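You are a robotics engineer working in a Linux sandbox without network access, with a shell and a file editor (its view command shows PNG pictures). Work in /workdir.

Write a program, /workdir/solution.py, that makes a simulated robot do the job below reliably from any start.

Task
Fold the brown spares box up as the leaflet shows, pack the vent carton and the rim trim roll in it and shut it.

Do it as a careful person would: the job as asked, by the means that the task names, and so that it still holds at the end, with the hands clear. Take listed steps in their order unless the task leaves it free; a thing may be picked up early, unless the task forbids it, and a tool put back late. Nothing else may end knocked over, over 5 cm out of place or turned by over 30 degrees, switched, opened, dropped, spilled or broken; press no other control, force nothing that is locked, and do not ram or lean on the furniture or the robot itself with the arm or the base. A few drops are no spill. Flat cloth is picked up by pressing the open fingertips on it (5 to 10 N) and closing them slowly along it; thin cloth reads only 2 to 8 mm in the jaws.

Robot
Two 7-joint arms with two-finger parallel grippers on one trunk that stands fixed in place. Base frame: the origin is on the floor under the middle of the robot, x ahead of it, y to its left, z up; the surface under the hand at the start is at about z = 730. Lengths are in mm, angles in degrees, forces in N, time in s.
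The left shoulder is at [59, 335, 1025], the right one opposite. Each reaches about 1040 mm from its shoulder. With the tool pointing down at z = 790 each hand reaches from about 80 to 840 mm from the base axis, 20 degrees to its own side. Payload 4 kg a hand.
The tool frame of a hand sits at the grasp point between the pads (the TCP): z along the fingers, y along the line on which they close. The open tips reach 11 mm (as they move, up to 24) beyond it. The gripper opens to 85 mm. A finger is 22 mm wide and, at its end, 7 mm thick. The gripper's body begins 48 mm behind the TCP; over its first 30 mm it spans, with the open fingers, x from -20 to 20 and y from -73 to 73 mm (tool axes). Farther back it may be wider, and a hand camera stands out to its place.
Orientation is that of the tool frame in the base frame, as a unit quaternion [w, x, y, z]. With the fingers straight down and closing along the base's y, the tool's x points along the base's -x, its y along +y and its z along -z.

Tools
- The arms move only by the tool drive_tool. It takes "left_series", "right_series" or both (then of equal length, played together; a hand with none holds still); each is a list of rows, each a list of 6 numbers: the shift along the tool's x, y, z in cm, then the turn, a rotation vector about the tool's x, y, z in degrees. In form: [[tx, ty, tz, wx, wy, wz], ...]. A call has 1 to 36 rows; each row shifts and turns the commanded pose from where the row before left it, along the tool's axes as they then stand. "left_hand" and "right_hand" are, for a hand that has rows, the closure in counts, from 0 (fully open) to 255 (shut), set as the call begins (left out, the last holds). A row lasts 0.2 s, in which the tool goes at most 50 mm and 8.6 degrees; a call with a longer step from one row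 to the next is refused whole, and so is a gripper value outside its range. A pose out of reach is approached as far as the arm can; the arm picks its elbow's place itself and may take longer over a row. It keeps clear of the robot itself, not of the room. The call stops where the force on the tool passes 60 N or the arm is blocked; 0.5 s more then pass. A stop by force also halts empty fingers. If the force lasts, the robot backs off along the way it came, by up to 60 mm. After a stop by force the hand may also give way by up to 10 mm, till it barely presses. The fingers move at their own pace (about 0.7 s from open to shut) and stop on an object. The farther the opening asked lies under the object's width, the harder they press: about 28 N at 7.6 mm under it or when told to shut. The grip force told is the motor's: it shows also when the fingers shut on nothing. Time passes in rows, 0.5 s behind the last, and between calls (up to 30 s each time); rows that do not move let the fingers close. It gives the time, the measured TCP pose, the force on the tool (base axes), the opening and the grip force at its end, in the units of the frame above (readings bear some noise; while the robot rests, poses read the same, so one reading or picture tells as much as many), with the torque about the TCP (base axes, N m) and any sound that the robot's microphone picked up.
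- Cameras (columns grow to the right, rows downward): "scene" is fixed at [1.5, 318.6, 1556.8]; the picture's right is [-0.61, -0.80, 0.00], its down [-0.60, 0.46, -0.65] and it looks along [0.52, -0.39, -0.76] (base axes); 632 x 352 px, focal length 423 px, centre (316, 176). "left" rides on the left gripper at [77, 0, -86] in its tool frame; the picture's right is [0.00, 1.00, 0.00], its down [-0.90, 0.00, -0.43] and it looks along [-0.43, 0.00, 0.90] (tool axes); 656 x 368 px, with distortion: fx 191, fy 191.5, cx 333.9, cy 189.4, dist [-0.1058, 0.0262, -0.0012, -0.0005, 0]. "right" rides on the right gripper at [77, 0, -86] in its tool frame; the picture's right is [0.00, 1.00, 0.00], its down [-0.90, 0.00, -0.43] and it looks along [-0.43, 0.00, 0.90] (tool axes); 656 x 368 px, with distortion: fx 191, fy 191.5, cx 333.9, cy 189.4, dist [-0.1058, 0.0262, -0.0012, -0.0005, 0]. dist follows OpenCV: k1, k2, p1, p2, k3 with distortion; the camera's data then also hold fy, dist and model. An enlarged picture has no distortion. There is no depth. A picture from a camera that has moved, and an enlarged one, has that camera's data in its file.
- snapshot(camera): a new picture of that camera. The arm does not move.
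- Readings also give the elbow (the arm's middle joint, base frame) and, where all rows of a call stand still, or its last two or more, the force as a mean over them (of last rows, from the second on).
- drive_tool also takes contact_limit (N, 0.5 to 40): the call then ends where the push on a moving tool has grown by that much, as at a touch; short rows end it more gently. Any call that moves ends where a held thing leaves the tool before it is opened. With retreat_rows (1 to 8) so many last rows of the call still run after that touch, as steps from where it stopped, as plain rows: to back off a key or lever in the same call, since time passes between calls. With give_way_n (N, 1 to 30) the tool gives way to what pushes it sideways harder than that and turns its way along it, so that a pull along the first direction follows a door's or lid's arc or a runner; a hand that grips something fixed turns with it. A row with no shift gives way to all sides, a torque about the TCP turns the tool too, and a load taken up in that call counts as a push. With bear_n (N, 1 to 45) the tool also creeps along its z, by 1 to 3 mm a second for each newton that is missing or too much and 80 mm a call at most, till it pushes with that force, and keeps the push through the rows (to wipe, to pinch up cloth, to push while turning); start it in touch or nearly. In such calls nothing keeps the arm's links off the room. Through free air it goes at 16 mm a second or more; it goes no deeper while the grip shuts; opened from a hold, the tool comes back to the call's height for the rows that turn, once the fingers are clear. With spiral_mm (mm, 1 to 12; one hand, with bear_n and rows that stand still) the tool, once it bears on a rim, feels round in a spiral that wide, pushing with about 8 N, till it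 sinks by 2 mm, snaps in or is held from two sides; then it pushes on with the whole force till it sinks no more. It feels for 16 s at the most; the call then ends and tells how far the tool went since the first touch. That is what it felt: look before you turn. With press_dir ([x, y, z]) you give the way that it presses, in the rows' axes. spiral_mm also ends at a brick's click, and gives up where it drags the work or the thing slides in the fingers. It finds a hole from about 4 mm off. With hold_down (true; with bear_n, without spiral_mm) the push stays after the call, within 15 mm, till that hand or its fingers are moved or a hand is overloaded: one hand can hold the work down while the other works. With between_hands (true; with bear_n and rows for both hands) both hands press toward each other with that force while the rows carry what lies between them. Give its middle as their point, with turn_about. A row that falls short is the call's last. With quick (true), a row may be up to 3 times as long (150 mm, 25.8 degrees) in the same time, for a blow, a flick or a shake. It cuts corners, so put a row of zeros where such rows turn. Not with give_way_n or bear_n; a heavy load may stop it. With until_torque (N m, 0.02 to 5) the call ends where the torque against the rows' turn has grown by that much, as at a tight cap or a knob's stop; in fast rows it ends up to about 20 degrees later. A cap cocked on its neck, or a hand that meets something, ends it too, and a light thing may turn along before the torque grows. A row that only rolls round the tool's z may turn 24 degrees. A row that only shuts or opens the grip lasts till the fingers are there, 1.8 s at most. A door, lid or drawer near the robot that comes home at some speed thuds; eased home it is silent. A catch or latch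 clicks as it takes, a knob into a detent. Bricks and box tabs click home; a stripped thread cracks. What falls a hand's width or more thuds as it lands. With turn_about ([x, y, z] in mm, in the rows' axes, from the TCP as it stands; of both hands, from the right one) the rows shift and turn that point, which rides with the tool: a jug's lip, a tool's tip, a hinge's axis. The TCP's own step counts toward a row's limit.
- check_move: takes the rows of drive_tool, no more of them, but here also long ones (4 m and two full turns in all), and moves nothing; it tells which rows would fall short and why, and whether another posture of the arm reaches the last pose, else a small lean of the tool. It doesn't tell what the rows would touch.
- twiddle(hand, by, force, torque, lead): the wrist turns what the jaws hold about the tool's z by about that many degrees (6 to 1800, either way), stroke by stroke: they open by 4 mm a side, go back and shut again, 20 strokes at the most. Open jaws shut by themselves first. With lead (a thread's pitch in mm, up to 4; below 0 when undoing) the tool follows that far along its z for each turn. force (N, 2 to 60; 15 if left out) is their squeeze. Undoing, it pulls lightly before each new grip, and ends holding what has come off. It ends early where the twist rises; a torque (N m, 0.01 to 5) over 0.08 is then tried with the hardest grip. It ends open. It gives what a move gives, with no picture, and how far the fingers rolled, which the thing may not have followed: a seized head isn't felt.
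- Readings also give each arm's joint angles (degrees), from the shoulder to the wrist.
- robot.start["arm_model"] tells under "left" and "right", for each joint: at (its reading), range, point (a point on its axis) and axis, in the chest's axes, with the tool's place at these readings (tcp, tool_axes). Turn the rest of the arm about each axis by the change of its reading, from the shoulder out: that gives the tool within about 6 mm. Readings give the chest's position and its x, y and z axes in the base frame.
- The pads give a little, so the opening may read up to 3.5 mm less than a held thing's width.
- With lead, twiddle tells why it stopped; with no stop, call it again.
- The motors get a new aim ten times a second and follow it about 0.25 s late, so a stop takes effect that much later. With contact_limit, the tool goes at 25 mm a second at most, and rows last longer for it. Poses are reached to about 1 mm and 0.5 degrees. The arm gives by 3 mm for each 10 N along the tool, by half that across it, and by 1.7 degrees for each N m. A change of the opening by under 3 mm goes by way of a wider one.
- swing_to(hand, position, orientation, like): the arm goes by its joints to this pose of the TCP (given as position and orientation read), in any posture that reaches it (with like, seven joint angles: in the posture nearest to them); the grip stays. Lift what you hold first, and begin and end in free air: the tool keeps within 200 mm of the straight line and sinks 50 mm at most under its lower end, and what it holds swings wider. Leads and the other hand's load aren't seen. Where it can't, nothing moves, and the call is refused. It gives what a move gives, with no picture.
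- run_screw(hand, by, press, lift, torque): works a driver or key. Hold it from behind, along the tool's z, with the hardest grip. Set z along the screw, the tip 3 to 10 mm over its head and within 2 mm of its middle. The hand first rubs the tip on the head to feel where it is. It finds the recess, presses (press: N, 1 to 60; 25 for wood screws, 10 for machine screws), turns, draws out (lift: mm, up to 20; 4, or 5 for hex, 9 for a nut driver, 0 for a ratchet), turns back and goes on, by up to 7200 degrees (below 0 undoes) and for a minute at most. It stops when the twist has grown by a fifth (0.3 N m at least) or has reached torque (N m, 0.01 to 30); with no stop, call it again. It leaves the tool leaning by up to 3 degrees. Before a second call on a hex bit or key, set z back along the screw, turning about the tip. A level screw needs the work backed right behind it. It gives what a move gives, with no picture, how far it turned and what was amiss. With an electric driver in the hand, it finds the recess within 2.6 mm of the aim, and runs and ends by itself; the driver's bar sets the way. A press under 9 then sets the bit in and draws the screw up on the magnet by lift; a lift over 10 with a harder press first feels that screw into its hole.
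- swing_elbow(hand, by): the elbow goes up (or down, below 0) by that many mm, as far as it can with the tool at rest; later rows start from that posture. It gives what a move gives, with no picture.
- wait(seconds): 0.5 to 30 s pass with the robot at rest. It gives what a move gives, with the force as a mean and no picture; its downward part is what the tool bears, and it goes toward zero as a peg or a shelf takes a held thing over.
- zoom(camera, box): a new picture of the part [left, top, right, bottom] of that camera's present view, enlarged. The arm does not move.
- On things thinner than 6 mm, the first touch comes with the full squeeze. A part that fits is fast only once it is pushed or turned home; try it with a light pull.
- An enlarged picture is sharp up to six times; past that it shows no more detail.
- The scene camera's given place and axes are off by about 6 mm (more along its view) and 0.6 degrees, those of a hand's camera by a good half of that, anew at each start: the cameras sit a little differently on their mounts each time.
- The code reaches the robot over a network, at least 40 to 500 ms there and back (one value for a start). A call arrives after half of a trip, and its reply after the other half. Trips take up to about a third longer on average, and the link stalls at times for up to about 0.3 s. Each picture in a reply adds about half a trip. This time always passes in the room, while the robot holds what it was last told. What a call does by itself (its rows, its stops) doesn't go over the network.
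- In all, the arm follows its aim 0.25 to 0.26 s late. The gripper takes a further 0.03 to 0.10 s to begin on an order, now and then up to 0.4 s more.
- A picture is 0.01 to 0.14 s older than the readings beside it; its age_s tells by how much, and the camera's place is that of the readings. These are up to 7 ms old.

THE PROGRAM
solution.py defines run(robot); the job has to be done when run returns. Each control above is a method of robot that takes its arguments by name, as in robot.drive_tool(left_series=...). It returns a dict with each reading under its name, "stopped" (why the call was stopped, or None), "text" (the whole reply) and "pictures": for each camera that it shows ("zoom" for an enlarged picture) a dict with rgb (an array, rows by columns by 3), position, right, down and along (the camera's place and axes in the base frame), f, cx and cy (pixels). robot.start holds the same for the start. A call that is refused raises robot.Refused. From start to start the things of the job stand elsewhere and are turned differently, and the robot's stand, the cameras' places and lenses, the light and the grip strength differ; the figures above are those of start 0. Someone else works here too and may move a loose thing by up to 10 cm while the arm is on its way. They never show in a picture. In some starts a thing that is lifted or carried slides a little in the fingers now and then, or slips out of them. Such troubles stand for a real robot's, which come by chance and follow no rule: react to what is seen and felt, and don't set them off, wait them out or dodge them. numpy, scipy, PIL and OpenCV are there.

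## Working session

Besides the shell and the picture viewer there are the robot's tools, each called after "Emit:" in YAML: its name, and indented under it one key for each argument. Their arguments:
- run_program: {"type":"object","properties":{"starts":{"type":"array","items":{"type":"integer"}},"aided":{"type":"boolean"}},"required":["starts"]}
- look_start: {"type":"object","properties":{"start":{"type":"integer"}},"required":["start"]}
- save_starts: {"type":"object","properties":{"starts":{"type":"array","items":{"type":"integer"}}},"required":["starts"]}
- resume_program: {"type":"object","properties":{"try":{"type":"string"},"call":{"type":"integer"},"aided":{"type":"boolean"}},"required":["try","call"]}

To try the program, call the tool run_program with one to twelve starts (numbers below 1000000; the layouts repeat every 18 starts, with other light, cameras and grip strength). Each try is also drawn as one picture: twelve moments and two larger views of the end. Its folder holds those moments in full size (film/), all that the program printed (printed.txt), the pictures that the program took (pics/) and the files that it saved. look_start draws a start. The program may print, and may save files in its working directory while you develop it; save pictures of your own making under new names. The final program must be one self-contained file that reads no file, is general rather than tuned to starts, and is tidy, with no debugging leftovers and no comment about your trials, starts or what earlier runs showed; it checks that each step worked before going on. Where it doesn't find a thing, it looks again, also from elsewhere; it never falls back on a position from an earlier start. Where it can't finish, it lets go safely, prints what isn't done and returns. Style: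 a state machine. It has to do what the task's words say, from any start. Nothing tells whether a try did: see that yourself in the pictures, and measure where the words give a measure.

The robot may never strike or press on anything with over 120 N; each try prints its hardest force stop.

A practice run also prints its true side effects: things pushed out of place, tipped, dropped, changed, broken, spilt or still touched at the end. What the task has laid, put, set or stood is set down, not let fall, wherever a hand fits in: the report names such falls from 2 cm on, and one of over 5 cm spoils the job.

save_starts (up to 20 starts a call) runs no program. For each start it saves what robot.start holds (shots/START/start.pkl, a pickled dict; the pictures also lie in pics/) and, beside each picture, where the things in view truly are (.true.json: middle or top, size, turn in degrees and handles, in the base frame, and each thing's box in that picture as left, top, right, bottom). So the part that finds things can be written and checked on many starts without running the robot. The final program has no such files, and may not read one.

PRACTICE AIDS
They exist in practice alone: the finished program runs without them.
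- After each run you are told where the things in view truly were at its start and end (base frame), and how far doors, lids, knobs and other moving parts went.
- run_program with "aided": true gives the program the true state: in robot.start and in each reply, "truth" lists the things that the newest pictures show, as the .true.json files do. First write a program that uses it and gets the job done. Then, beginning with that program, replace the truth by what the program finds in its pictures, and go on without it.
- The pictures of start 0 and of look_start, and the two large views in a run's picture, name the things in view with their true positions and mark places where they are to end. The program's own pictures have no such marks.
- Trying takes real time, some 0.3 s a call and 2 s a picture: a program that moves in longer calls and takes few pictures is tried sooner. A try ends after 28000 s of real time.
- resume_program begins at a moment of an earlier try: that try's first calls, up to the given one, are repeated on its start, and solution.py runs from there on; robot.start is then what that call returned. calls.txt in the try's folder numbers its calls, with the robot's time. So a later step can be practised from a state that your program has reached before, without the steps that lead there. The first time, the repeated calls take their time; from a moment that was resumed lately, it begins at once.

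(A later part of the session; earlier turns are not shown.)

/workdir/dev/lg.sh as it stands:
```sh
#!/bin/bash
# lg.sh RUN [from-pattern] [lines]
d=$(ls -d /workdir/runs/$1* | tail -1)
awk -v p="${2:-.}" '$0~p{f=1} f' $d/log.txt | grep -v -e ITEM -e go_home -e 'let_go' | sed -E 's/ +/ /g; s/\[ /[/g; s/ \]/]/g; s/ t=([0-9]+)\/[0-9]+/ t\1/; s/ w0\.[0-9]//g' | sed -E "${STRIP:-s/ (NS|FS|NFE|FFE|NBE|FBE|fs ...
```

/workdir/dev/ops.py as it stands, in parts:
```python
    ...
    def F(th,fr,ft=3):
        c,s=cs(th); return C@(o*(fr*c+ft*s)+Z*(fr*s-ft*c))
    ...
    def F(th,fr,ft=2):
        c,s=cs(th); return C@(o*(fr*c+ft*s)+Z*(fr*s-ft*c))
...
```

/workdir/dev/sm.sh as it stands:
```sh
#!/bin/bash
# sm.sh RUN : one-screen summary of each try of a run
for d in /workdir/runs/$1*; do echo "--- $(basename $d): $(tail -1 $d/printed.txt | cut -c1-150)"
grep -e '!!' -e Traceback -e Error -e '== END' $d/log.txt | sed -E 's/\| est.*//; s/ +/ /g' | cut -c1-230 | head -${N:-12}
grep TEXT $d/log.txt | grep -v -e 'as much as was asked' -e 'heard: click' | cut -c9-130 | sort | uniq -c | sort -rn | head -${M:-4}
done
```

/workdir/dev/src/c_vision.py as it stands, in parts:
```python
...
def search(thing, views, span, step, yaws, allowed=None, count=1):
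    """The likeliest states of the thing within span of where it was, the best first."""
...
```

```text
truly, at the end (base frame, mm): brown spares box inside top [515.0, -118.0, 733.0], turned -180.0 degrees; brown spares box wall top middle [515.0, -37.0, 776.0], turned to 93.7 degrees (shut 90.0, open 0.0); brown spares box front wall middle [515.0, -34.0, 754.0], turned to 89.4 degrees (shut 90.0, open 0.0); brown spares box inner wall middle [515.0, -41.0, 754.0], turned to 85.4 degrees (shut 90.0, open 0.0); brown spares box lid flap middle [515.0, -46.0, 754.0], turned to 85.4 degrees (shut 90.0, open 0.0); brown spares box back wall middle [515.0, -198.0, 754.0], turned to 87.3 degrees (shut 90.0, open 0.0); brown spares box lid middle [515.0, -123.0, 774.0], turned to 94.2 degrees (shut 90.0, open 0.0); brown spares box left side middle [612.0, -116.0, 754.0], turned to 89.9 degrees (shut 90.0, open 0.0); brown spares box right lid wing middle [425.0, -121.0, 757.0], turned to 96.7 degrees (shut 90.0, open 0.0); brown spares box right side middle [419.0, -116.0, 754.0], turned to 90.0 degrees (shut 90.0, open 0.0); spares box leaflet middle [892.0, -157.0, 863.0], turned -95.0 degrees
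truly, parts that move: brown spares box right front ear turns from 90 (shut) to 0 (open) degrees: -0 at the start, -28.8 to 167.6 on the way, 89.6 at the end; brown spares box right back ear turns from 90 (shut) to 0 (open) degrees: 0 at the start, -28.7 to 166.9 on the way, 89.4 at the end; brown spares box right side turns from 90 (shut) to 0 (open) degrees: 0 at the start, 0 to 146.8 on the way, 90 at the end; brown spares box inner wall turns from 90 (shut) to 0 (open) degrees: 0 at the start, 0 to 108.9 on the way, 85.4 at the end; brown spares box right lid wing turns from 90 (shut) to 0 (open) degrees: 0 at the start, 0 to 172 on the way, 96.7 at the end; brown spares box back wall turns from 90 (shut) to 0 (open) degrees: -0 at the start, -2.2 to 90.6 on the way, 87.3 at the end; brown spares box wall top turns from 90 (shut) to 0 (open) degrees: -0 at the start, -0 to 98.1 on the way, 93.7 at the end; brown spares box front wall turns from 90 (shut) to 0 (open) degrees: -0 at the start, -0.1 to 91.3 on the way, 89.4 at the end
fold the far side: the things are not where the work needs them
The box is packed and shut.

start 30: the program ran to its end; ended at 738 s after 383 calls; force stops 0; side effects: none; picture: runs/056_start30/film.png
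truly, at the start (base frame, mm): brown spares box middle [549.0, -30.0, 731.0], turned 173.0 degrees; vent carton middle [402.0, 155.0, 744.0], turned 8.0 degrees; brown spares box inside top [549.0, -32.0, 733.0], turned 173.0 degrees; rim trim roll middle [479.0, 242.0, 740.0], turned 171.0 degrees; brown spares box back wall middle [536.0, -134.0, 731.0], turned to -0.0 degrees (shut 90.0, open 0.0); brown spares box lid middle [524.0, -232.0, 731.0], turned to 0.0 degrees (shut 90.0, open 0.0); brown spares box right back ear middle [418.0, -119.0, 731.0], turned to 0.0 degrees (shut 90.0, open 0.0); brown spares box left back ear middle [654.0, -147.0, 731.0], turned to 0.0 degrees (shut 90.0, open 0.0); brown spares box right lid wing middle [416.0, -222.0, 731.0], turned to 0.0 degrees (shut 90.0, open 0.0); brown spares box left lid wing middle [633.0, -248.0, 731.0], turned to 0.0 degrees (shut 90.0, open 0.0); brown spares box right side middle [431.0, -16.0, 731.0], turned to 0.0 degrees (shut 90.0, open 0.0); brown spares box inner wall middle [568.0, 124.0, 731.0], turned to 0.0 degrees (shut 90.0, open 0.0); brown spares box right front ear middle [444.0, 90.0, 731.0], turned to -0.0 degrees (shut 90.0, open 0.0); brown spares box left side middle [667.0, -45.0, 731.0], turned to 0.0 degrees (shut 90.0, open 0.0); brown spares box lid flap middle [513.0, -326.0, 731.0], turned to 0.0 degrees (shut 90.0, open 0.0); brown spares box wall top middle [565.0, 99.0, 731.0], turned to -0.0 degrees (shut 90.0, open 0.0)
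truly, at the end (base frame, mm): brown spares box inside top [528.0, -83.0, 733.0], turned -180.0 degrees; brown spares box wall top middle [528.0, -3.0, 776.0], turned to 94.2 degrees (shut 90.0, open 0.0); brown spares box front wall middle [528.0, 0.0, 754.0], turned to 89.4 degrees (shut 90.0, open 0.0); brown spares box inner wall middle [528.0, -7.0, 754.0], turned to 84.9 degrees (shut 90.0, open 0.0); brown spares box lid flap middle [528.0, -12.0, 755.0], turned to 85.5 degrees (shut 90.0, open 0.0); brown spares box back wall middle [528.0, -164.0, 754.0], turned to 87.3 degrees (shut 90.0, open 0.0); brown spares box lid middle [528.0, -89.0, 775.0], turned to 94.1 degrees (shut 90.0, open 0.0); brown spares box left side middle [624.0, -82.0, 754.0], turned to 89.8 degrees (shut 90.0, open 0.0); brown spares box right lid wing middle [438.0, -86.0, 757.0], turned to 97.8 degrees (shut 90.0, open 0.0); brown spares box right side middle [431.0, -82.0, 754.0], turned to 89.8 degrees (shut 90.0, open 0.0); spares box leaflet middle [854.0, -43.0, 863.0], turned -94.0 degrees
truly, parts that move: brown spares box back wall turns from 90 (shut) to 0 (open) degrees: -0 at the start, -2.7 to 90.6 on the way, 87.3 at the end; brown spares box lid turns from 90 (shut) to 0 (open) degrees: 0 at the start, -1.4 to 94.1 on the way, 94.1 at the end; brown spares box right back ear turns from 90 (shut) to 0 (open) degrees: 0 at the start, -27.9 to 166.6 on the way, 89.4 at the end; brown spares box left back ear turns from 90 (shut) to 0 (open) degrees: 0 at the start, -27.9 to 165.9 on the way, 89.4 at the end; brown spares box right lid wing turns from 90 (shut) to 0 (open) degrees: 0 at the start, 0 to 171.3 on the way, 97.8 at the end; brown spares box left lid wing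 turns from 90 (shut) to 0 (open) degrees: 0 at the start, 0 to 171.6 on the way, 96.9 at the end; brown spares box right side turns from 90 (shut) to 0 (open) degrees: 0 at the start, 0 to 146.6 on the way, 89.8 at the end; brown spares box inner wall turns from 90 (shut) to 0 (open) degrees: 0 at the start, 0 to 109 on the way, 84.9 at the end
fold the far side: the things are not where the work needs them
pack the rim trim roll: stopped in row 7 (left hand): the held thing left the tool; the commanded pose is now the measured one
The box is packed and shut.

start 33: the program ran to its end; ended at 733 s after 350 calls; force stops 0; side effects: none; picture: runs/056_start33/film.png
truly, at the start (base frame, mm): brown spares box middle [441.0, -223.0, 731.0], turned -174.0 degrees; vent carton middle [338.0, 181.0, 744.0], turned -58.0 degrees; brown spares box inside top [441.0, -224.0, 733.0], turned -174.0 degrees; rim trim roll middle [475.0, 92.0, 740.0], turned 98.0 degrees; brown spares box left side middle [559.0, -209.0, 731.0], turned to 0.0 degrees (shut 90.0, open 0.0); brown spares box back wall middle [452.0, -326.0, 731.0], turned to -0.0 degrees (shut 90.0, open 0.0); brown spares box left back ear middle [570.0, -312.0, 731.0], turned to 0.0 degrees (shut 90.0, open 0.0); brown spares box front wall middle [429.0, -119.0, 731.0], turned to -0.0 degrees (shut 90.0, open 0.0); brown spares box left front ear middle [547.0, -103.0, 731.0], turned to -0.0 degrees (shut 90.0, open 0.0); brown spares box wall top middle [426.0, -93.0, 731.0], turned to -0.0 degrees (shut 90.0, open 0.0); brown spares box right side middle [322.0, -236.0, 731.0], turned to 0.0 degrees (shut 90.0, open 0.0); brown spares box inner wall middle [423.0, -68.0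, 731.0], turned to 0.0 degrees (shut 90.0, open 0.0); brown spares box right back ear middle [334.0, -339.0, 731.0], turned to 0.0 degrees (shut 90.0, open 0.0); brown spares box lid middle [463.0, -425.0, 731.0], turned to 0.0 degrees (shut 90.0, open 0.0); brown spares box left lid wing middle [572.0, -415.0, 731.0], turned to 0.0 degrees (shut 90.0, open 0.0); brown spares box right front ear middle [311.0, -130.0, 731.0], turned to -0.0 degrees (shut 90.0, open 0.0)
truly, at the end (base frame, mm): brown spares box inside top [451.0, -186.0, 733.0], turned -178.0 degrees; brown spares box wall top middle [448.0, -106.0, 776.0], turned to 93.3 degrees (shut 90.0, open 0.0); brown spares box front wall middle [448.0, -103.0, 754.0], turned to 89.4 degrees (shut 90.0, open 0.0); brown spares box lid flap middle [449.0, -115.0, 755.0], turned to 85.7 degrees (shut 90.0, open 0.0); brown spares box inner wall middle [448.0, -110.0, 754.0], turned to 85.8 degrees (shut 90.0, open 0.0); brown spares box back wall middle [453.0, -267.0, 754.0], turned to 87.3 degrees (shut 90.0, open 0.0); brown spares box lid middle [451.0, -192.0, 775.0], turned to 93.8 degrees (shut 90.0, open 0.0); brown spares box left side middle [547.0, -182.0, 754.0], turned to 89.7 degrees (shut 90.0, open 0.0); brown spares box right lid wing middle [361.0, -192.0, 758.0], turned to 97.7 degrees (shut 90.0, open 0.0); brown spares box right side middle [354.0, -188.0, 754.0], turned to 89.7 degrees (shut 90.0, open 0.0); spares box leaflet middle [799.0, -240.0, 863.0], turned -90.0 degrees
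truly, parts that move: brown spares box left side turns from 90 (shut) to 0 (open) degrees: 0 at the start, 0 to 146.5 on the way, 89.7 at the end; brown spares box back wall turns from 90 (shut) to 0 (open) degrees: -0 at the start, -2.3 to 90.6 on the way, 87.3 at the end; brown spares box left back ear turns from 90 (shut) to 0 (open) degrees: 0 at the start, -27.9 to 165.8 on the way, 89.4 at the end; brown spares box front wall turns from 90 (shut) to 0 (open) degrees: -0 at the start, -0.1 to 91.5 on the way, 89.4 at the end; brown spares box left front ear turns from 90 (shut) to 0 (open) degrees: -0 at the start, -27.9 to 166.1 on the way, 89.6 at the end; brown spares box wall top turns from 90 (shut) to 0 (open) degrees: -0 at the start, -0 to 97.7 on the way, 93.3 at the end; brown spares box right side turns from 90 (shut) to 0 (open) degrees: 0 at the start, 0 to 145.7 on the way, 89.7 at the end; brown spares box inner wall turns from 90 (shut) to 0 (open) degrees: 0 at the start, 0 to 109.8 on the way, 85.8 at the end
fold the far side: the things are not where the work needs them
The box is packed and shut.

start 34: the program ran to its end; ended at 682 s after 390 calls; force stops 0; side effects: none; picture: runs/056_start34/film.png
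truly, at the start (base frame, mm): brown spares box middle [506.0, -81.0, 731.0], turned 171.0 degrees; vent carton middle [435.0, 290.0, 744.0], turned 63.0 degrees; brown spares box inside top [506.0, -83.0, 733.0], turned 171.0 degrees; rim trim roll middle [593.0, 163.0, 740.0], turned -92.0 degrees; brown spares box back wall middle [489.0, -184.0, 731.0], turned to -0.0 degrees (shut 90.0, open 0.0); brown spares box lid middle [473.0, -282.0, 731.0], turned to 0.0 degrees (shut 90.0, open 0.0); brown spares box left back ear middle [607.0, -203.0, 731.0], turned to 0.0 degrees (shut 90.0, open 0.0); brown spares box left lid wing middle [581.0, -302.0, 731.0], turned to 0.0 degrees (shut 90.0, open 0.0); brown spares box right back ear middle [372.0, -164.0, 731.0], turned to 0.0 degrees (shut 90.0, open 0.0); brown spares box right lid wing middle [365.0, -267.0, 731.0], turned to 0.0 degrees (shut 90.0, open 0.0); brown spares box left side middle [624.0, -100.0, 731.0], turned to 0.0 degrees (shut 90.0, open 0.0); brown spares box lid flap middle [458.0, -375.0, 731.0], turned to 0.0 degrees (shut 90.0, open 0.0); brown spares box inner wall middle [531.0, 73.0, 731.0], turned to 0.0 degrees (shut 90.0, open 0.0); brown spares box right side middle [389.0, -62.0, 731.0], turned to 0.0 degrees (shut 90.0, open 0.0); brown spares box wall top middle [527.0, 47.0, 731.0], turned to -0.0 degrees (shut 90.0, open 0.0); spares box leaflet middle [805.0, -155.0, 863.0], turned -92.0 degrees
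truly, at the end (base frame, mm): brown spares box inside top [491.0, -111.0, 733.0], turned -177.0 degrees; brown spares box wall top middle [487.0, -31.0, 776.0], turned to 93.8 degrees (shut 90.0, open 0.0); brown spares box front wall middle [487.0, -28.0, 754.0], turned to 89.4 degrees (shut 90.0, open 0.0); brown spares box lid flap middle [488.0, -39.0, 755.0], turned to 85.7 degrees (shut 90.0, open 0.0); brown spares box inner wall middle [488.0, -35.0, 754.0], turned to 85.3 degrees (shut 90.0, open 0.0); brown spares box back wall middle [495.0, -192.0, 754.0], turned to 87.3 degrees (shut 90.0, open 0.0); brown spares box lid middle [491.0, -116.0, 775.0], turned to 93.8 degrees (shut 90.0, open 0.0); brown spares box left side middle [587.0, -105.0, 754.0], turned to 89.7 degrees (shut 90.0, open 0.0); brown spares box right lid wing middle [401.0, -118.0, 758.0], turned to 96.7 degrees (shut 90.0, open 0.0); brown spares box right side middle [394.0, -114.0, 754.0], turned to 89.8 degrees (shut 90.0, open 0.0); spares box leaflet middle [805.0, -155.0, 863.0], turned -92.0 degrees
truly, parts that move: brown spares box back wall turns from 90 (shut) to 0 (open) degrees: -0 at the start, -1.9 to 90.6 on the way, 87.3 at the end; brown spares box lid turns from 90 (shut) to 0 (open) degrees: 0 at the start, -0.9 to 93.8 on the way, 93.8 at the end; brown spares box left back ear turns from 90 (shut) to 0 (open) degrees: 0 at the start, -27.9 to 166.9 on the way, 89.4 at the end; brown spares box left lid wing turns from 90 (shut) to 0 (open) degrees: 0 at the start, 0 to 172 on the way, 96.6 at the end; brown spares box right back ear turns from 90 (shut) to 0 (open) degrees: 0 at the start, -27.9 to 165.6 on the way, 89.4 at the end; brown spares box right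 lid wing turns from 90 (shut) to 0 (open) degrees: 0 at the start, 0 to 171.8 on the way, 96.7 at the end; brown spares box left side turns from 90 (shut) to 0 (open) degrees: 0 at the start, 0 to 146.4 on the way, 89.7 at the end; brown spares box lid flap turns from 90 (shut) to 0 (open) degrees: 0 at the start, 0 to 110.3 on the way, 85.7 at the end
fold the far side: the things are not where the work needs them
roll the front wall: the things are not where the work needs them
shut the lid: the left hand fell short of its aim
The box is packed and shut.
```

```bash
cd /workdir; dev/sm.sh 056 | grep -v 'SETBACK \[31\]'; grep -c ELBOW runs/056*/log.txt | tr '\n' ' '
```

```text
--- 056_start19: The box is packed and shut.
== END [355] t=674/1166 [] NS=90? FS=90 NFE=90 FFE=90 NBE=89 FBE=89 FW=89 WT=95 IW=84 BW=87 LID=94 NW=96? FWg=96 FL=86 box [485.0, -99.0, 731.0] -178.0 0 
      2 left hand out of reach, approached as far as the arm can: row 1
      1 stopped in row 5 (left hand): the held thing left the tool; the commanded pose is now the measured one
      1 stopped in row 3 (left hand): the held thing left the tool; the commanded pose is now the measured one
--- 056_start22: The box is packed and shut.
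!! SETBACK [286] t=508/882 Slipped stopped in row 13 (left hand): the held thing left the tool; the commanded pose is now the measured one
== END [374] t=650/1169 [] NS=90? FS=90 NFE=90 FFE=90 NBE=89 FBE=89 FW=89 WT=94 IW=86 BW=87 LID=94 NW=95? FWg=96 FL=86 box [459.0, -6.0, 731.0] -179.0 0 
      2 left hand out of reach, approached as far as the arm can: row 1
      1 stopped in row 4 (left hand): the held thing left the tool; the commanded pose is now the measured one
      1 stopped in row 13 (left hand): the held thing left the tool; the commanded pose is now the measured one
--- 056_start25: The box is packed and shut.
== END [350] t=646/1078 [] NS=90? FS=90 NFE=90 FFE=90 NBE=89 FBE=89 FW=89 WT=93 IW=86 BW=87 LID=94 NW=97? FWg=97 FL=86 box [480.0, -90.0, 731.0] -179.0 0 
      2 left hand out of reach, approached as far as the arm can: row 1
--- 056_start27: The box is packed and shut.
!! SETBACK [149] t=255/442 Misplaced the things are not where the work needs them
!! SETBACK [351] t=581/1004 Misplaced the box is hard to reach
== END [412] t=683/1234 [] NS=90 FS=90? NFE=90 FFE=90 NBE=89 FBE=89 FW=89 WT=92 IW=87 BW=87 LID=94 NW=97 FWg=95 FL=86 box [430.0, -110.0, 731.0] 0.0 0 
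      2 right hand out of reach, approached as far as the arm can: row 1
--- 056_start28: The box is packed and shut.
== END [353] t=648/1085 [] NS=90? FS=90 NFE=90 FFE=90 NBE=89 FBE=89 FW=89 WT=94 IW=85 BW=87 LID=94 NW=97? FWg=96 FL=86 box [494.0, -141.0, 731.0] 180.0 0 
      2 left hand out of reach, approached as far as the arm can: row 1
--- 056_start29: The box is packed and shut.
== END [370] t=657/1114 [] NS=90? FS=90 NFE=90 FFE=90 NBE=89 FBE=89 FW=89 WT=94 IW=85 BW=87 LID=94 NW=97? FWg=96 FL=85 box [515.0, -116.0, 731.0] -180.0 0 
      2 left hand out of reach, approached as far as the arm can: row 1
--- 056_start30: The box is packed and shut.
!! SETBACK [307] t=598/1006 Slipped stopped in row 7 (left hand): the held thing left the tool; the commanded pose is now the measured one
== END [383] t=738/1300 [] NS=90? FS=90 NFE=90 FFE=90 NBE=89 FBE=89 FW=89 WT=94 IW=85 BW=87 LID=94 NW=98? FWg=97 FL=86 box [528.0, -82.0, 731.0] -180.0 0 
      2 left hand out of reach, approached as far as the arm can: row 1
      1 stopped in row 7 (left hand): the held thing left the tool; the commanded pose is now the measured one
      1 stopped in row 5 (left hand): the held thing left the tool; the commanded pose is now the measured one
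--- 056_start33: The box is packed and shut.
== END [350] t=733/1221 [] NS=90? FS=90 NFE=90 FFE=90 NBE=89 FBE=89 FW=89 WT=93 IW=86 BW=87 LID=94 NW=98? FWg=98 FL=86 box [451.0, -185.0, 731.0] -178.0 0 
      2 left hand out of reach, approached as far as the arm can: row 1
--- 056_start34: The box is packed and shut.
!! SETBACK [153] t=262/456 Misplaced the things are not where the work needs them
!! SETBACK [371] t=644/1145 Setback the left hand fell short of its aim
== END [390] t=682/1205 [] NS=90? FS=90 NFE=90 FFE=90 NBE=89 FBE=89 FW=89 WT=94 IW=85 BW=87 LID=94 NW=97? FWg=97 FL=86 box [491.0, -109.0, 731.0] -177.0 0 
      2 left hand out of reach, approached as far as the arm can: row 1
      1 left hand out of reach, approached as far as the arm can: row 9 (row 9: joint 6, 7 at its end (1 is at the shoulder); shor
--- 056_start41: Not done: pack the vent carton, pack the rim trim roll, shut the lid
!! SETBACK [87] t=158/231 Setback stopped in row 18 (right hand): the force on the tool passed its limit at 60 N (the readings are from after the stop); the commanded pose is now the measured one
!! SETBACK [96] t=169/249 Misplaced the things are not where the work needs them
!! SETBACK [355] t=693/1080 Setback the vent carton is not between the fingers
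!! SETBACK [384] t=735/1147 Setback the vent carton is not between the fingers
!! SETBACK [413] t=776/1209 Setback the vent carton is not between the fingers
!! SETBACK [442] t=819/1272 Setback the vent carton is not between the fingers
!! SETBACK [471] t=860/1328 Setback the vent carton is not between the fingers
== END [476] t=867/1338 ['pack the vent carton', 'pack the rim trim roll', 'shut the lid'] NS=90? FS=90 NFE=90? FFE=90 NBE=88? FBE=87 FW=89 WT=95 IW=84 BW=42 NW=99 FWg=99 FL=49 box [369.0, 61.0, 731.0] -178.0 0 
      1 stopped in row 18 (right hand): the force on the tool passed its limit at 60 N (the readings are from after the stop); the
--- 056_start42: Not done: roll the front wall, fold the far wing, fold the near wing, fold the flap, raise the back wall, pack the vent carton, pack the rim trim roll
!! SETBACK [196] t=358/602 Misplaced the things are not where the work needs them
!! SETBACK [271] t=444/752 Setback the box does not follow the fingers
!! SETBACK [280] t=450/762 Misplaced the things are not where the work needs them
!! SETBACK [355] t=536/915 Setback the box does not follow the fingers
!! SETBACK [364] t=542/926 Misplaced the things are not where the work needs them
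!! SETBACK [439] t=629/1112 Setback the box does not follow the fingers
!! SETBACK [448] t=635/1124 Misplaced the things are not where the work needs them
!! SETBACK [523] t=723/1299 Setback the box does not follow the fingers
!! SETBACK [532] t=729/1308 Misplaced the things are not where the work needs them
!! SETBACK [607] t=816/1461 Setback the box does not follow the fingers
== END [611] t=819/1464 ['roll the front wall', 'fold the far wing', 'fold the near wing', 'fold the flap', 'raise the back wall', 'pack the vent carton', 'pack the rim trim roll', 'shut the lid'] NS=83 FS=82 NFE=86 FFE=85 NBE=84 
--- 056_start53: The box is packed and shut.
!! SETBACK [360] t=624/1104 Misplaced the box is hard to reach
== END [421] t=726/1340 [] NS=90 FS=90? NFE=90 FFE=90 NBE=89 FBE=89 FW=89 WT=94 IW=85 BW=87 LID=94 NW=97 FWg=97? FL=86 box [431.0, -110.0, 731.0] 0.0 0 
      2 right hand out of reach, approached as far as the arm can: row 1
      1 stopped in row 3 (right hand): the held thing left the tool; the commanded pose is now the measured one
runs/056_start19/log.txt:0 runs/056_start22/log.txt:0 runs/056_start25/log.txt:0 runs/056_start27/log.txt:12 runs/056_start28/log.txt:0 runs/056_start29/log.txt:0 runs/056_start30/log.txt:0 runs/056_start33/log.txt:0 runs/056_start34/log.txt:0 runs/056_start41/log.txt:0 runs/056_start42/log.txt:12 runs/056_start53/log.txt:12 
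```

```bash
cd /workdir; echo "--- 41 drag"; W=200 dev/lg.sh 056_start41 'drag_box' 14; echo "--- 41 pick"; awk '/== .* pack the vent carton/{f=1} f' runs/056_start41/log.txt | sed -E 's/ +/ /g; s/\[ /[/g; s/ (NS|FS|NFE|FFE|NBE|FBE|fs|ns|ffe|fbe|nfe|nbe|FW|WT|IW|BW|NW|FWg|FL)=-?[0-9]+\??//g' | grep -v go_home | head -30 | cut -c1-180
```

```text
--- 41 drag
 [79] t139 drag_box l [-1.5 1.9 97.] e[-1.5 1.9 4.] F[0.2 -1.2 0.5] r [0.6 -243.7 92.3] e[0.6 1.3 -0.7] F[0.3 0. 0.3] 
 [80] t144 drag_box l [0.2 -1.4 10.9] e[0.2 -1.4 -1.1] F[1. -0.2 0.1] r [2. -245.7 11.2] e[2. -0.7 -0.8] F[0.3 0.5 -0.7] 
 [81] t146 drag_box l [-0.2 0.7 2.8] e[0.6 -1.8 7.8] F[-1.8 2.4 12.1] r [0.3 -245.6 2.8] e[1.8 -1.2 4.9] F[-2.2 -0.7 10.] 
 [83] t146 LOOK q=0.95 est (421.6,-214.8,729.8) 14.4 | box [422.0, -215.0, 731.0] -166.0 0 
 [84] t152 drag_box l [8.6 129.8 2.7] e[0.8 -10. 13.3] F[-1.4 -6.9 21.] r [-21.3 -112.8 2.6] e[2.1 -5.4 8.] F[0.4 -7.4 20.] 
 [86] t152 LOOK q=0.90 est (401.9,-117.5,729.8) 9.5 | box [402.0, -118.0, 731.0] -170.0 0 
 TEXT stopped in row 18 (right hand): the force on the tool passed its limit at 60 N (the readings are from after the stop); the commanded pose is now the measured one
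 [87] t158 drag_box l [3.2 145.2 3.2] e[0. 0. 0.] F[-0.7 0. 0.7] r [-32.6 -96.5 3.1] e[0. 0. 0.] F[-0.3 -0.7 2.3] NW=1 FWg=1
!! SETBACK [87] t158 Setback stopped in row 18 (right hand): the force on the tool passed its limit at 60 N (the readings are from after the stop); the commanded pose is now the measured one
== [87] t158 recover | NW=1 FWg=1 box [387.0, -34.0, 731.0] -175.0 0 | est (401.9,-117.5,729.8) 9.5 
== [91] t165 fold the far side | NW=1 FWg=1 box [387.0, -34.0, 732.0] -175.0 0 | est (401.9,-117.5,729.8) 9.5 
 [96] t169 LOOK q=0.96 est (386.8,-34.3,729.8) 4.8 | box [387.0, -34.0, 732.0] -175.0 0 
!! SETBACK [96] t169 Misplaced the things are not where the work needs them
== [96] t169 arrange | NW=1 FWg=1 box [387.0, -34.0, 732.0] -175.0 0 | est (386.8,-34.3,729.8) 4.8 
--- 41 pick
== [331] t=659/1026 pack the vent carton | box [369.0, 61.0, 731.0] -178.0 0 | est (370.8,60.3,729.8) 1.8 fw=88 wt=86 iw=94 bw=44 l=-1 f=49 fw=101 nw=100
 [336] t=663/1037 LOOK q=0.97 est (369.4,61.2,729.8) 2.0 fw=88 wt=86 iw=94 bw=44 l=-3 f=51 fw=101 nw=101 | box [369.0, 61.0, 731.0] -178.0 0 
 [336] t=663/1037 ITEM blue 0.9770114942528736 q=0.98 [603.2 148.9 729.8] 6 [604.0, 149.0, 744.0] 5.0 0
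 [336] t=663/1037 ITEM black 1.0 q=1.00 [592.2 224.2 729.8] 0 [590.0, 222.0, 740.0] 158.0 0
 [337] t=666/1039 pick_up r [371.1 -301.3 259.1] e[1.7 -1.3 -0.9] F[0.1 0.1 0.2] w0.4
 [338] t=668/1041 hover_over l [603.3 144.8 220.2] e[0.1 -4. 0.2] F[-0.6 -0.6 -0.4] w85.3
 [339] t=668/1043 ITEM blue 0.6666666666666666 q=0.67 [602.7 148.3 729.8] 3 [604.0, 149.0, 744.0] 5.0 0
 [340] t=670/1046 hover_over l [602.1 144.9 61.8] e[-0.6 -3.4 1.8] F[0.8 -0.1 1.2] w85.3
 [341] t=670/1048 ITEM blue 0.8076923076923077 q=0.81 [603.7 149.5 729.8] 4 [604.0, 149.0, 744.0] 5.0 0
 [342] t=672/1049 pick_up l [603.2 147.3 48. ] e[-0.4 -2.3 1. ] F[-0.2 0.2 -0.1] w85.3
 TEXT stopped in row 9 (left hand): the force on the tool changed by as much as was asked; the commanded pose now lies on the row's line, as far along as the tool got
 [343] t=675/1052 pick_up l [605.3 149.1 6.9] e[0. 0. 0.] F[-0.4 0.6 0.6] w85.3
 [344] t=677/1055 hover_over l [599.5 151. 219.8] e[-4.1 1.4 -0.2] F[0.5 -0.2 -0.1] w85.3
 [345] t=677/1057 ITEM blue 0.7341772151898734 q=0.73 [602.9 148.4 729.8] 182 [604.0, 149.0, 744.0] 5.0 0
 [346] t=680/1060 hover_over l [599.6 148.2 58.7] e[-3.2 -0.2 -1.3] F[-0.5 0.2 0.3] w85.3
 [347] t=680/1061 ITEM blue 0.782051282051282 q=0.78 [603.5 149.7 729.8] 184 [604.0, 149.0, 744.0] 5.0 0
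 [348] t=681/1063 pick_up l [600.5 149.4 46.3] e[-3. -0.3 -0.7] F[0.3 0.5 -0.6] w85.3
 TEXT stopped in row 9 (left hand): the force on the tool changed by as much as was asked; the commanded pose now lies on the row's line, as far along as the tool got
 [349] t=684/1066 pick_up l [601.6 150.4 6.9] e[0. 0. 0.] F[-1.2 -0.7 1.7] w85.3
 [350] t=686/1069 hover_over l [602.2 149.4 220.1] e[-1.3 -0.3 0.1] F[0. -0.6 -0.7] w85.3
 [351] t=686/1071 ITEM blue 0.6410256410256411 q=0.64 [602.5 148.6 729.8] 2 [604.0, 149.0, 744.0] 5.0 0
 [352] t=689/1074 hover_over l [601.7 148.8 57.6] e[-0.8 0.2 -2.4] F[-0.9 0.1 1.6] w85.3
 [353] t=689/1076 ITEM blue 0.7948717948717948 q=0.79 [603.5 149.9 729.8] 4 [604.0, 149.0, 744.0] 5.0 0
 [354] t=690/1077 pick_up l [602.2 150.8 42.4] e[-1.3 0.9 -4.6] F[-0.5 0.4 -0.1] w85.3
 TEXT stopped in row 9 (left hand): the force on the tool changed by as much as was asked; the commanded pose now lies on the row's line, as far along as the tool got
 [355] t=693/1080 pick_up l [604.3 150.4 6.7] e[0. 0. 0.] F[-0.6 0.4 2.5] w85.3
!! SETBACK [355] t=693/1080 Setback the vent carton is not between the fingers
== [355] t=693/1080 recover | box [369.0, 61.0, 731.0] -178.0 0 | est (369.4,61.2,729.8) 2.0 fw=88 wt=86 iw=94 bw=44 l=-3 f=51 fw=101 nw=101
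 [356] t=694/1082 let_go r [370.6 -301.2 262.1] e[-0.2 -0.3 -0.2] F[0. 0.6 0. ] w0.4
 [357] t=696/1084 let_go r [370.6 -301.1 261.9] e[0. 0. -0.2] F[0.5 -0.5 1.1] w0.4
```

```bash
cd /workdir; echo "--- 42"; W=210 dev/lg.sh 056_start42 '== .* fold the front ears' 62 | grep -v -e fold_ears -e inspect; grep ELBOW runs/056_start{27,53,42}/log.txt | sed -E 's/ +/ /g' | awk 'NR%4==0' | cut -c1-90
```

```text
--- 42
== [163] t299 fold the front ears | NW=1 box [435.0, -130.0, 732.0] 0.0 0 | est (434.5,-129.4,729.4) 0.1
 [168] t302 LOOK q=0.86 est (435.0,-129.9,729.4) -0.0 | box [435.0, -130.0, 732.0] 0.0 0 
 [169] t304 pin l [-0.8 -42.6 73.8] e[-0.8 -0.6 0.8] F[-0.2 0.2 -0.3] r [20.3 188.3 207.5] e[0.3 0.3 -2.5] F[0.1 -0.2 -0.1] NW=1
 [170] t308 hold_down l [-0.1 -41. 11.6] e[-0.1 1. -0.4] F[0.5 0.2 0.6] NW=1
 [171] t309 hold_down l [-0.4 -40.9 3.9] e[4.3 6.6 18.5] F[-0.8 -1.7 31.9] NW=1
 [172] t309 LOOK q=0.90 est (435.6,-130.8,729.4) 0.0 | box [435.0, -130.0, 731.0] 0.0 0 
 [178] t323 LOOK q=0.89 est (444.6,-117.9,729.4) 9.0 | box [444.0, -118.0, 731.0] 9.0 0 NW=1
 [184] t338 LOOK q=0.90 est (444.6,-119.9,729.4) 9.1 | box [444.0, -119.0, 731.0] 9.0 0 NW=1
 [190] t352 LOOK q=0.95 est (445.0,-120.2,729.4) 9.1 | box [444.0, -120.0, 731.0] 9.0 0 NW=1
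 [191] t354 unpin l [-1.9 -35.8 88.5] e[0.2 0.4 -1.5] F[-0. 0.2 0.2] NW=1
== [191] t354 roll the front wall | NW=1 box [444.0, -120.0, 731.0] 9.0 0 | est (445.0,-120.2,729.4) 9.1
 [196] t358 LOOK q=0.92 est (443.6,-119.6,729.4) 9.0 | box [444.0, -120.0, 731.0] 9.0 0 
!! SETBACK [196] t358 Misplaced the things are not where the work needs them
== [196] t358 arrange | NW=1 box [444.0, -120.0, 731.0] 9.0 0 | est (443.6,-119.6,729.4) 9.0
 [205] t364 LOOK q=0.91 est (443.5,-119.6,729.4) 9.0 | box [444.0, -120.0, 731.0] 9.0 0 
 PLACE [440. -130. 729.4] -1
 [206] t366 drag_box r [1.7 -1.4 91.9] e[1.7 -1.4 -1.1] F[0.3 -1.2 -0.2] l [0.5 -243.8 94.7] e[0.5 1.2 1.7] F[-0.7 -0.3 -0.5] NW=1
 [207] t370 drag_box r [-0.3 -1.2 10.6] e[-0.3 -1.2 -1.4] F[-0.2 -0.3 0.3] l [-0.6 -244.2 11.] e[-0.6 0.8 -1.] F[0.5 0.3 -0.6] NW=1
 [208] t372 drag_box r [0.2 -0.5 3.3] e[1.7 -1.3 5.3] F[0. 1. 12.2] l [-0.3 -245.4 3.1] e[0.9 0.8 4.9] F[-0.2 -0.8 11.2] NW=1
 [210] t372 LOOK q=0.45 est (443.5,-119.6,729.4) 9.0 | box [444.0, -120.0, 731.0] 9.0 0 
 [211] t374 drag_box l [0. -245.1 82.5] e[0.3 0.3 2.5] F[-0.3 0.6 -0.1] r [-1.3 -1.6 79.3] e[-1.5 -1.1 -0.7] F[0.2 1.1 -0.4] NW=1
 [216] t378 LOOK q=0.93 est (443.3,-119.8,729.4) 9.0 | box [444.0, -120.0, 731.0] 9.0 0 
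 [217] t380 drag_box r [-1.4 0.6 91.1] e[-1.4 0.6 -1.9] F[-0.2 0.4 -0.2] l [0.2 -244.7 93.4] e[0.2 0.3 0.4] F[-0.5 -0.1 0.2] NW=1
 [218] t384 drag_box r [0.5 0.6 11.3] e[0.5 0.6 -0.7] F[-0.3 -0.2 0.7] l [-0.4 -244.6 11.] e[-0.4 0.4 -1.] F[0. 0.4 0.] NW=1
 [219] t385 drag_box r [-1.1 1. 3.3] e[0.4 0.2 5.3] F[-2.7 2.7 13.9] l [-0.3 -245.7 3.1] e[0.9 0.5 4.9] F[-1.5 -2.2 11.3] NW=1
 [221] t385 LOOK q=0.32 est (443.3,-119.8,729.4) 9.0 | box [444.0, -120.0, 731.0] 9.0 0 
 [222] t387 drag_box l [-0.3 -245.8 79.7] e[0. -0.1 -0.3] F[-0.5 0.2 0.2] r [-1.7 1.4 79.8] e[-0.6 0.4 -0.2] F[-0.3 0.1 0.5] NW=1
 [227] t391 LOOK q=0.93 est (443.5,-119.6,729.4) 9.0 | box [444.0, -120.0, 731.0] 9.0 0 
 [228] t393 drag_box r [2.6 -0.5 94.9] e[2.6 -0.5 1.9] F[0.2 -0.1 0.2] l [0.8 -243.6 91.2] e[0.8 1.4 -1.8] F[-0.5 -1.2 0.] NW=1
 [229] t397 drag_box r [-0.1 -0.6 11.7] e[-0.1 -0.6 -0.3] F[-1.2 0.8 -0.3] l [-0.7 -244.9 10.8] e[-0.7 0.1 -1.2] F[0.3 0.1 0.2] NW=1
 [230] t398 drag_box r [-0.8 0.5 3.2] e[0.7 -0.3 5.2] F[-0.7 1.3 13.2] l [-1.4 -245.1 3.2] e[-0.3 1.1 5.] F[-1.6 -0.8 12.3] NW=1
 [232] t398 LOOK q=0.35 est (443.5,-119.6,729.4) 9.0 | box [444.0, -120.0, 731.0] 9.0 0 
 [233] t400 drag_box l [-3.3 -245.1 78.9] e[-1.9 0. -1.1] F[-0.4 -1.3 -0.1] r [-1.2 2.3 79.2] e[-0.4 1.9 -0.8] F[-0.7 0.9 -0.4] NW=1
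 [238] t404 LOOK q=0.92 est (443.6,-119.7,729.4) 9.0 | box [444.0, -120.0, 731.0] 9.0 0 
 [239] t406 drag_box r [0.9 -1.4 91.5] e[0.9 -1.4 -1.5] F[-0.2 0.4 0.3] l [-0.8 -245.8 92.] e[-0.8 -0.8 -1.] F[0.6 -0.3 -0.3] NW=1
 [240] t410 drag_box r [0.1 0.2 11.5] e[0.1 0.2 -0.5] F[0.4 0.7 0.3] l [0. -244.5 11.2] e[0. 0.5 -0.8] F[0.2 0.1 -0.5] NW=1
 [241] t411 drag_box r [-1.3 0.4 3.1] e[0.2 -0.5 5.1] F[-0.8 1.1 12.8] l [-0.3 -244.4 3.2] e[0.9 1.8 5.] F[0.4 -0.5 13.1] NW=1
 [243] t411 LOOK q=0.37 est (443.6,-119.7,729.4) 9.0 | box [444.0, -120.0, 731.0] 9.0 0 
 [244] t413 drag_box l [1.3 -243.8 79.4] e[1.6 0.7 -0.6] F[0.3 -0.5 0.2] r [0.4 0.2 79.] e[1.7 -0.2 -1.] F[-0.4 0.4 -1.] NW=1
 [249] t417 LOOK q=0.92 est (443.3,-119.6,729.4) 9.0 | box [444.0, -120.0, 732.0] 9.0 0 
 [250] t419 drag_box r [-1.2 0.8 92.2] e[-1.2 0.8 -0.8] F[0.9 0.2 -0.4] l [-0.6 -246. 93.9] e[-0.6 -1. 0.9] F[-0.6 -0.4 -0.2] NW=1
 [251] t423 drag_box r [-0.3 0.2 11.3] e[-0.3 0.2 -0.7] F[-0.8 -0.3 0.2] l [-0.7 -244.9 10.6] e[-0.7 0.1 -1.4] F[0.1 0.8 0.3] NW=1
 [252] t424 drag_box r [-1.5 0.4 3.] e[0. -0.4 5.] F[-1.7 1.4 11.8] l [-0.7 -245. 3.] e[0.4 1.2 4.8] F[-1.8 0.6 13.4] NW=1
 [254] t424 LOOK q=0.34 est (443.3,-119.6,729.4) 9.0 | box [444.0, -120.0, 731.0] 9.0 0 
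 [255] t426 drag_box l [-1.1 -248. 80.6] e[-0.4 -3. 0.6] F[0.3 -0.6 1.] r [-1.3 1. 79.9] e[0.2 0.6 -0.1] F[-0.2 -0.3 1.] NW=1
 [260] t430 LOOK q=0.91 est (443.3,-119.9,729.4) 9.0 | box [444.0, -120.0, 731.0] 9.0 0 
 [261] t432 drag_box r [-0.5 1.4 94.] e[-0.5 1.4 1.] F[0.7 0.2 0.1] l [0.1 -245.3 93.4] e[0.1 -0.3 0.4] F[0. 0.6 0.3] NW=1
runs/056_start27/log.txt: ELBOW 388 [ 314.8 -659.2 1071.3]
runs/056_start27/log.txt: ELBOW 392 [ 314.8 -659.2 1071.3]
runs/056_start27/log.txt: ELBOW 396 [ 284.9 -674.8 1114.4]
runs/056_start53/log.txt: ELBOW 397 [ 327.7 -650.8 1076.8]
runs/056_start53/log.txt: ELBOW 401 [ 326.8 -650.9 1085.2]
runs/056_start53/log.txt: ELBOW 405 [ 288.1 -672.9 1118.2]
runs/056_start42/log.txt: ELBOW 131 [ 372.7 -577.9 1155. ]
runs/056_start42/log.txt: ELBOW 135 [ 373.5 -578.1 1154.9]
runs/056_start42/log.txt: ELBOW 139 [ 373.5 -578.1 1154.9]
```

```bash
cd /workdir; for s in 27 42 34; do echo "-- $s"; STRIP='s/xxx//' W=170 dev/lg.sh 056_start$s '== .* fold the front ears' 24 | grep fold_ears | sed -n '2,4p;7p' ; done; echo; for d in runs/056*; do grep -h 'fold_ears' $d/log.txt | sed -E 's/ +/ /g; s/\[ /[/g' | python3 -c "
import sys,re
L=list(sys.stdin); F=[]
for l in L:
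    m=re.search(r'F\[([^\]]*)\]',l); f=[float(x) for x in m.group(1).split()]; F.append(round(sum(x*x for x in f)**.5))
print('$d',len(L)//4,F[2::4])"; done; grep -n "def " dev/ops.py | head -30
```

```text
-- 27
 [133] t226 fold_ears r [135.1 85.6 15.] e[-0.2 0.1 1.] F[-0.8 0.3 0.4] NS=83 FS=83 NFE=-13 FFE=-13? NBE=86 FBE=86
 [134] t230 fold_ears r [75.6 45.8 15.2] e[-1.4 0.7 1.2] F[-0.8 0.4 -0.2] NS=82 FS=83 NFE=165 FFE=-13? NBE=86 FBE=86
 [135] t232 fold_ears r [73.5 110. 91.9] e[0. -0.3 1.9] F[0.6 -0.1 -0.3] NS=82 FS=83 NFE=85 FFE=-13? NBE=86 FBE=86
 [140] t244 fold_ears r [-77.2 57.5 14.9] e[-0.2 12.4 0.9] F[0.3 20.8 3.2] NS=82 FS=92 NFE=85 FFE=94 NBE=86 FBE=86
-- 42
 [174] t315 fold_ears r [133.8 84.8 14.8] e[-1.5 -0.8 0.8] F[0.9 0.4 0.1] NS=82 FS=83 NFE=-13 FFE=-13? NBE=84 FBE=86 NW=1
 [175] t319 fold_ears r [79.5 62.2 15.2] e[2.5 17.2 1.2] F[3.8 24.2 4.9] NS=92 FS=83 NFE=94 FFE=-13 NBE=84 FBE=86 NW=1
 [176] t321 fold_ears r [71.9 109.9 90.3] e[-1.5 -0.4 0.3] F[0.7 -0.4 -0.3] NS=88 FS=83 NFE=50 FFE=-13 NBE=84 FBE=86 NW=1
 [181] t334 fold_ears r [77. 45.3 14.3] e[-0. 0.2 0.3] F[-0.1 1.1 0.4] NS=83 FS=83 NFE=169 FFE=-13 NBE=84 FBE=86 NW=1
-- 34
 [137] t232 fold_ears l [134.3 85.3 12.3] e[-1. -0.2 -1.7] F[-0.5 -0. -0.6] NS=83 FS=82 NFE=-13? FFE=-13 NBE=87 FBE=86
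 [138] t237 fold_ears l [77.6 45.2 14.3] e[0.6 0.1 0.3] F[-0. 0.4 -0.5] NS=83 FS=82 NFE=-13? FFE=168 NBE=87 FBE=86
 [139] t240 fold_ears l [73.2 109.3 89.2] e[-0.2 -1. -0.8] F[-0.4 -0.4 -0.6] NS=83 FS=81 NFE=-13? FFE=90 NBE=87 FBE=86
 [144] t252 fold_ears l [-75. 57.8 12.1] e[2. 12.7 -1.9] F[-1.3 21.1 4.4] NS=92 FS=81 NFE=94 FFE=90 NBE=87 FBE=86

runs/056_start19 4 [1, 1, 1, 2]
runs/056_start22 4 [1, 1, 1, 1]
runs/056_start25 4 [1, 1, 1, 1]
runs/056_start27 4 [2, 1, 1, 21]
runs/056_start28 4 [1, 1, 1, 1]
runs/056_start29 4 [1, 1, 1, 1]
runs/056_start30 4 [1, 1, 1, 1]
runs/056_start33 4 [1, 0, 1, 1]
runs/056_start34 4 [0, 2, 1, 22]
runs/056_start41 4 [1, 1, 1, 1]
runs/056_start42 5 [1, 1, 25, 1, 1]
runs/056_start53 4 [1, 0, 1, 1]
1:def give(b,h,p,R,F):
7:def hold(b,h,xy,cam,toward,Fz=38,push=(0,0),lean=28):
11:def unhold(b,up=70):
14:def follow(b):
16:def fold(b,h,hinge,out,L,R,top,half=11,Fpress=16,tag='',dwell=0):
19:    def P(th,r,up=0):
22:    def F(th,fr,ft=3):
30:    def meas():
39:def ear(b,h,sx,sy,R,z=14,tag=''):
41:    def P(a):
46:def ears(b,h,sy,R,top=170):
52:def cnt(w): return int(np.clip(np.interp(w,[0,42,85.3],[255,128,0]),0,255))
53:def front_up(b,h,R,half=6.5):
55:    def P(th,r,up=0,y=81.7):
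59:    def F(th,fr,ft=2):
69:def begin(robot):
74:def hold_top(b,h='left',x=0,Fz=20):
78:def chain(be,th,r):
81:def lid_lift(b,h='right'):
83:    def P(be,th,dr=0,up=0): return chain(be,th,154.7+dr)+V(0,-half,up)
85:    def F(th,fr,ft=2):
91:def lid_pinch(b,h='right',top=70,tilt=.6):
99:def handcloud():
101:    def box(x0,x1,y0,y1,z0,z1):
111:def gap(a,b):
115:def anchor(b,h='left',x=-30,Fz=25):
119:def lid_pinch(b,h='right',top=105,tilt=.3):
134:def flap_pt(al,phi,r):
138:def back_up(b,h='right',top=100,tilt=.4,dwell=5):
141:    def T(t):
```

```bash
cd /workdir; S='s/ (NS|FS|NFE|FFE|NBE|FBE|fs|ns|ffe|fbe|nfe|nbe|FW|WT|IW|NW|FWg|fw|wt|iw|nw)=-?[0-9]+\??//g'; echo "--- 34"; STRIP="$S" W=260 dev/lg.sh 056_start34 'tuck_flap' 40 | grep -v 'as far as the arm can: row 1$' | tail -22; for s in 22 30; do echo "--- $s"; grep -B4 -A22 'SETBACK.*Slipped' runs/056_start$s/log.txt | grep -v -e go_home -e TEXT | sed -E 's/ +/ /g; s/\[ /[/g; s/ (BW|FL|bw|l|f)=-?[0-9]+\??//g' | sed -E "$S" | cut -c1-150 | grep -e carry -e ITEM -e let_go -e SETBACK | head -12; done
```

```text
--- 34
 [360] t609 hold_down l [-19. 75.2 58.7] e[1.6 -3.3 19.4] F[-2.5 1.3 30.6] BW=41 FL=51
 [361] t609 LOOK q=1.00 est (491.6,-109.9,729.7) 2.5 bw=45 l=-3 f=52 | box [490.0, -109.0, 731.0] -177.0 0 BW=41 FL=51
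 [363] t620 tuck_flap r [10.2 -291.6 119.8] e[0.2 -1.6 -0.2] F[0.9 0.9 -0.5] BW=41? FL=51
 [364] t626 tuck_flap r [10.6 1.5 142.4] e[0.6 -0.3 -0.4] F[0.5 -1. 0.7] BW=91 LID=44 FL=51
 [365] t627 tuck_flap r [11.2 22.2 117.2] e[1.2 -0.2 0.] F[0.8 -0.6 1.5] BW=91 LID=58 FL=51
 [366] t630 tuck_flap r [19.9 79.5 120.8] e[1.9 -0.4 0.3] F[0.4 -0.8 0.8] BW=90 LID=59 FL=51
 [367] t634 tuck_flap r [19.9 70.4 83.9] e[1.3 3.3 2.2] F[-1.4 7.6 2.4] BW=90? LID=74 FL=110
 [368] t638 tuck_flap r [19.2 79.6 48.5] e[2.5 3.4 2.7] F[0.3 6.1 4.6] BW=86 LID=85 FL=99
 [369] t640 tuck_flap r [20.4 93.5 49.3] e[2.4 -0.1 -0.7] F[-0.3 0.3 -0.4] BW=86? LID=84 FL=91
 [370] t642 tuck_flap r [20.2 97.7 109.5] e[2.2 0.2 -0.5] F[-0. -0.3 0.3] BW=86 LID=84 FL=91
 TEXT left hand out of reach, approached as far as the arm can: row 9 (row 9: joint 6, 7 at its end (1 is at the shoulder); short by 7.0 mm and 0.0 degrees)
 [371] t644 tuck_flap l [-17.2 121.1 75.3] e[0. 0. 0.] F[0.3 0.1 0.8] BW=86? LID=84 FL=91
!! SETBACK [371] t644 Setback the left hand fell short of its aim
== [371] t644 recover | BW=86? LID=84 FL=91 box [491.0, -109.0, 731.0] -177.0 0 | est (491.6,-109.9,729.7) 2.5 bw=45 l=-3 f=52
== [375] t652 shut the lid | BW=86 LID=84 FL=91 box [491.0, -109.0, 731.0] -177.0 0 | est (491.6,-109.9,729.7) 2.5 bw=45 l=-3 f=52
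 [381] t663 LOOK q=0.97 est (492.1,-108.4,729.7) 2.5 bw=84 l=86 f=86 | box [491.0, -109.0, 731.0] -177.0 0 BW=86 LID=84 FL=91
 [382] t668 shut_lid r [0.7 44.5 110.6] e[0.7 -0.5 0.6] F[0.6 0.2 -0.8] l [19.3 259.6 230.2] e[-0.7 -0.4 0.2] F[-0.1 0. -0.2] BW=86 LID=84 FL=91
 [383] t671 shut_lid r [0.3 44.1 45.5] e[0.3 -0.9 0.5] F[0.3 -0.4 1.1] BW=87 LID=94 FL=86
 [384] t675 shut_lid r [-0.5 44.2 150.5] e[-0.5 -0.8 0.5] F[0.9 -0. 0.6] BW=87 LID=94 FL=86
 [385] t677 shut_lid r [-80.2 -109.8 149.4] e[-0.2 0.2 -0.6] F[-0.3 0.6 0.4] l [-80.4 130.4 149.4] e[-0.4 0.4 -0.6] F[0.1 -0.1 -0.4] BW=87 LID=94 FL=86
 [387] t677 LOOK q=1.00 est (491.6,-108.9,729.7) 2.6 bw=86 l=93 f=87 | box [491.0, -109.0, 731.0] -177.0 0 BW=87 LID=94 FL=86
== END [390] t682 [] BW=87 LID=94 FL=86 box [491.0, -109.0, 731.0] -177.0 0 | est (491.6,-108.9,729.7) 2.6 bw=86 l=93 f=87
--- 22
 [285] t=505/877 carry l [383. 250.9 61.4] e[-0.6 0. -0.6] F[0.3 -0.3 -0.6] w47.2
 [286] t=508/882 carry l [414.4 51.3 61.8] e[0. 0. 0.] F[0. -0.5 1. ] w36.1
!! SETBACK [286] t=508/882 Slipped stopped in row 13 (left hand): the held thing left the tool; the commanded pose is now the measured one
 [287] t=509/883 let_go r [459.3 -299.7 262.6] e[0. 0.2 0.1] F[-0.6 0. -0.4] w0.0
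 [288] t=510/883 let_go r [459.3 -299.7 262.4] e[0. 0. -0.2] F[-0.9 -1. -0.1] w0.0
 [289] t=511/884 let_go l [415. 52.2 61.9] e[0.6 0.9 0.1] F[-0.3 -1.1 0.3] w56.2
 [290] t=513/886 let_go l [415.8 52. 130.3] e[0.9 -0.2 0.3] F[0. -1.4 -0.1] w56.2
 [291] t=514/887 let_go l [416.1 52.4 210.3] e[0.3 0.5 0.3] F[-0.3 0. 0.3] w56.2
 [296] t=518/896 ITEM blue 0.6258992805755396 q=0.63 [403.1 126. 729.7] -128 [405.0, 126.0, 744.0] 52.0 0
 [296] t=518/896 ITEM black 0.9324324324324325 q=0.93 [593.8 233.5 729.7] 0 [594.0, 234.0, 740.0] 11.0 0
 [299] t=522/902 ITEM blue 0.8701298701298701 q=0.87 [404. 127.4 729.7] -129 [405.0, 126.0, 744.0] 52.0 0
 [301] t=524/905 ITEM blue 0.8157894736842105 q=0.82 [404. 127.3 729.7] -128 [405.0, 126.0, 744.0] 52.0 0
--- 30
 [306] t=596/1002 carry l [478.6 241.1 60.9] e[-0.2 -0.7 -1.1] F[0.1 0.5 -0.4] w55.0
 [307] t=598/1006 carry l [516.2 120.8 63.4] e[0. 0. 0.] F[-0.7 -3.5 1.8] w44.8
!! SETBACK [307] t=598/1006 Slipped stopped in row 7 (left hand): the held thing left the tool; the commanded pose is now the measured one
 [308] t=599/1007 let_go r [530.9 -364.2 263.6] e[-0.1 -0.6 -0. ] F[-0.4 -0.7 0.3] w0.0
 [309] t=600/1008 let_go r [530.8 -364.2 263.5] e[-0. 0. -0.1] F[0. -0.8 0.3] w0.0
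 [310] t=601/1010 let_go l [516.6 123.7 63.3] e[0.3 2.9 -0.1] F[-0.5 0.4 0.4] w64.7
 [311] t=603/1012 let_go l [518. 125.8 130. ] e[1.4 2.1 -0. ] F[0.2 -0.1 -0.1] w64.7
 [312] t=604/1013 let_go l [515.8 127.8 209.2] e[-2.2 2. -0.8] F[-0.8 -0.9 0.7] w64.7
 [317] t=608/1021 ITEM black 0.9027777777777778 q=0.90 [483.2 221.6 729.8] 0 [483.0, 224.0, 740.0] 167.0 0
 [320] t=612/1028 ITEM black 1.0 q=1.00 [482.9 223. 729.8] 0 [483.0, 224.0, 740.0] 167.0 0
 [322] t=614/1034 ITEM black 0.9761904761904762 q=0.98 [482.1 223.7 729.8] 0 [483.0, 224.0, 740.0] 167.0 0
 [328] t=624/1049 ITEM black 0.9761904761904762 q=0.98 [454.3 153.1 729.8] 0 [453.0, 152.0, 740.0] 161.0 0
```

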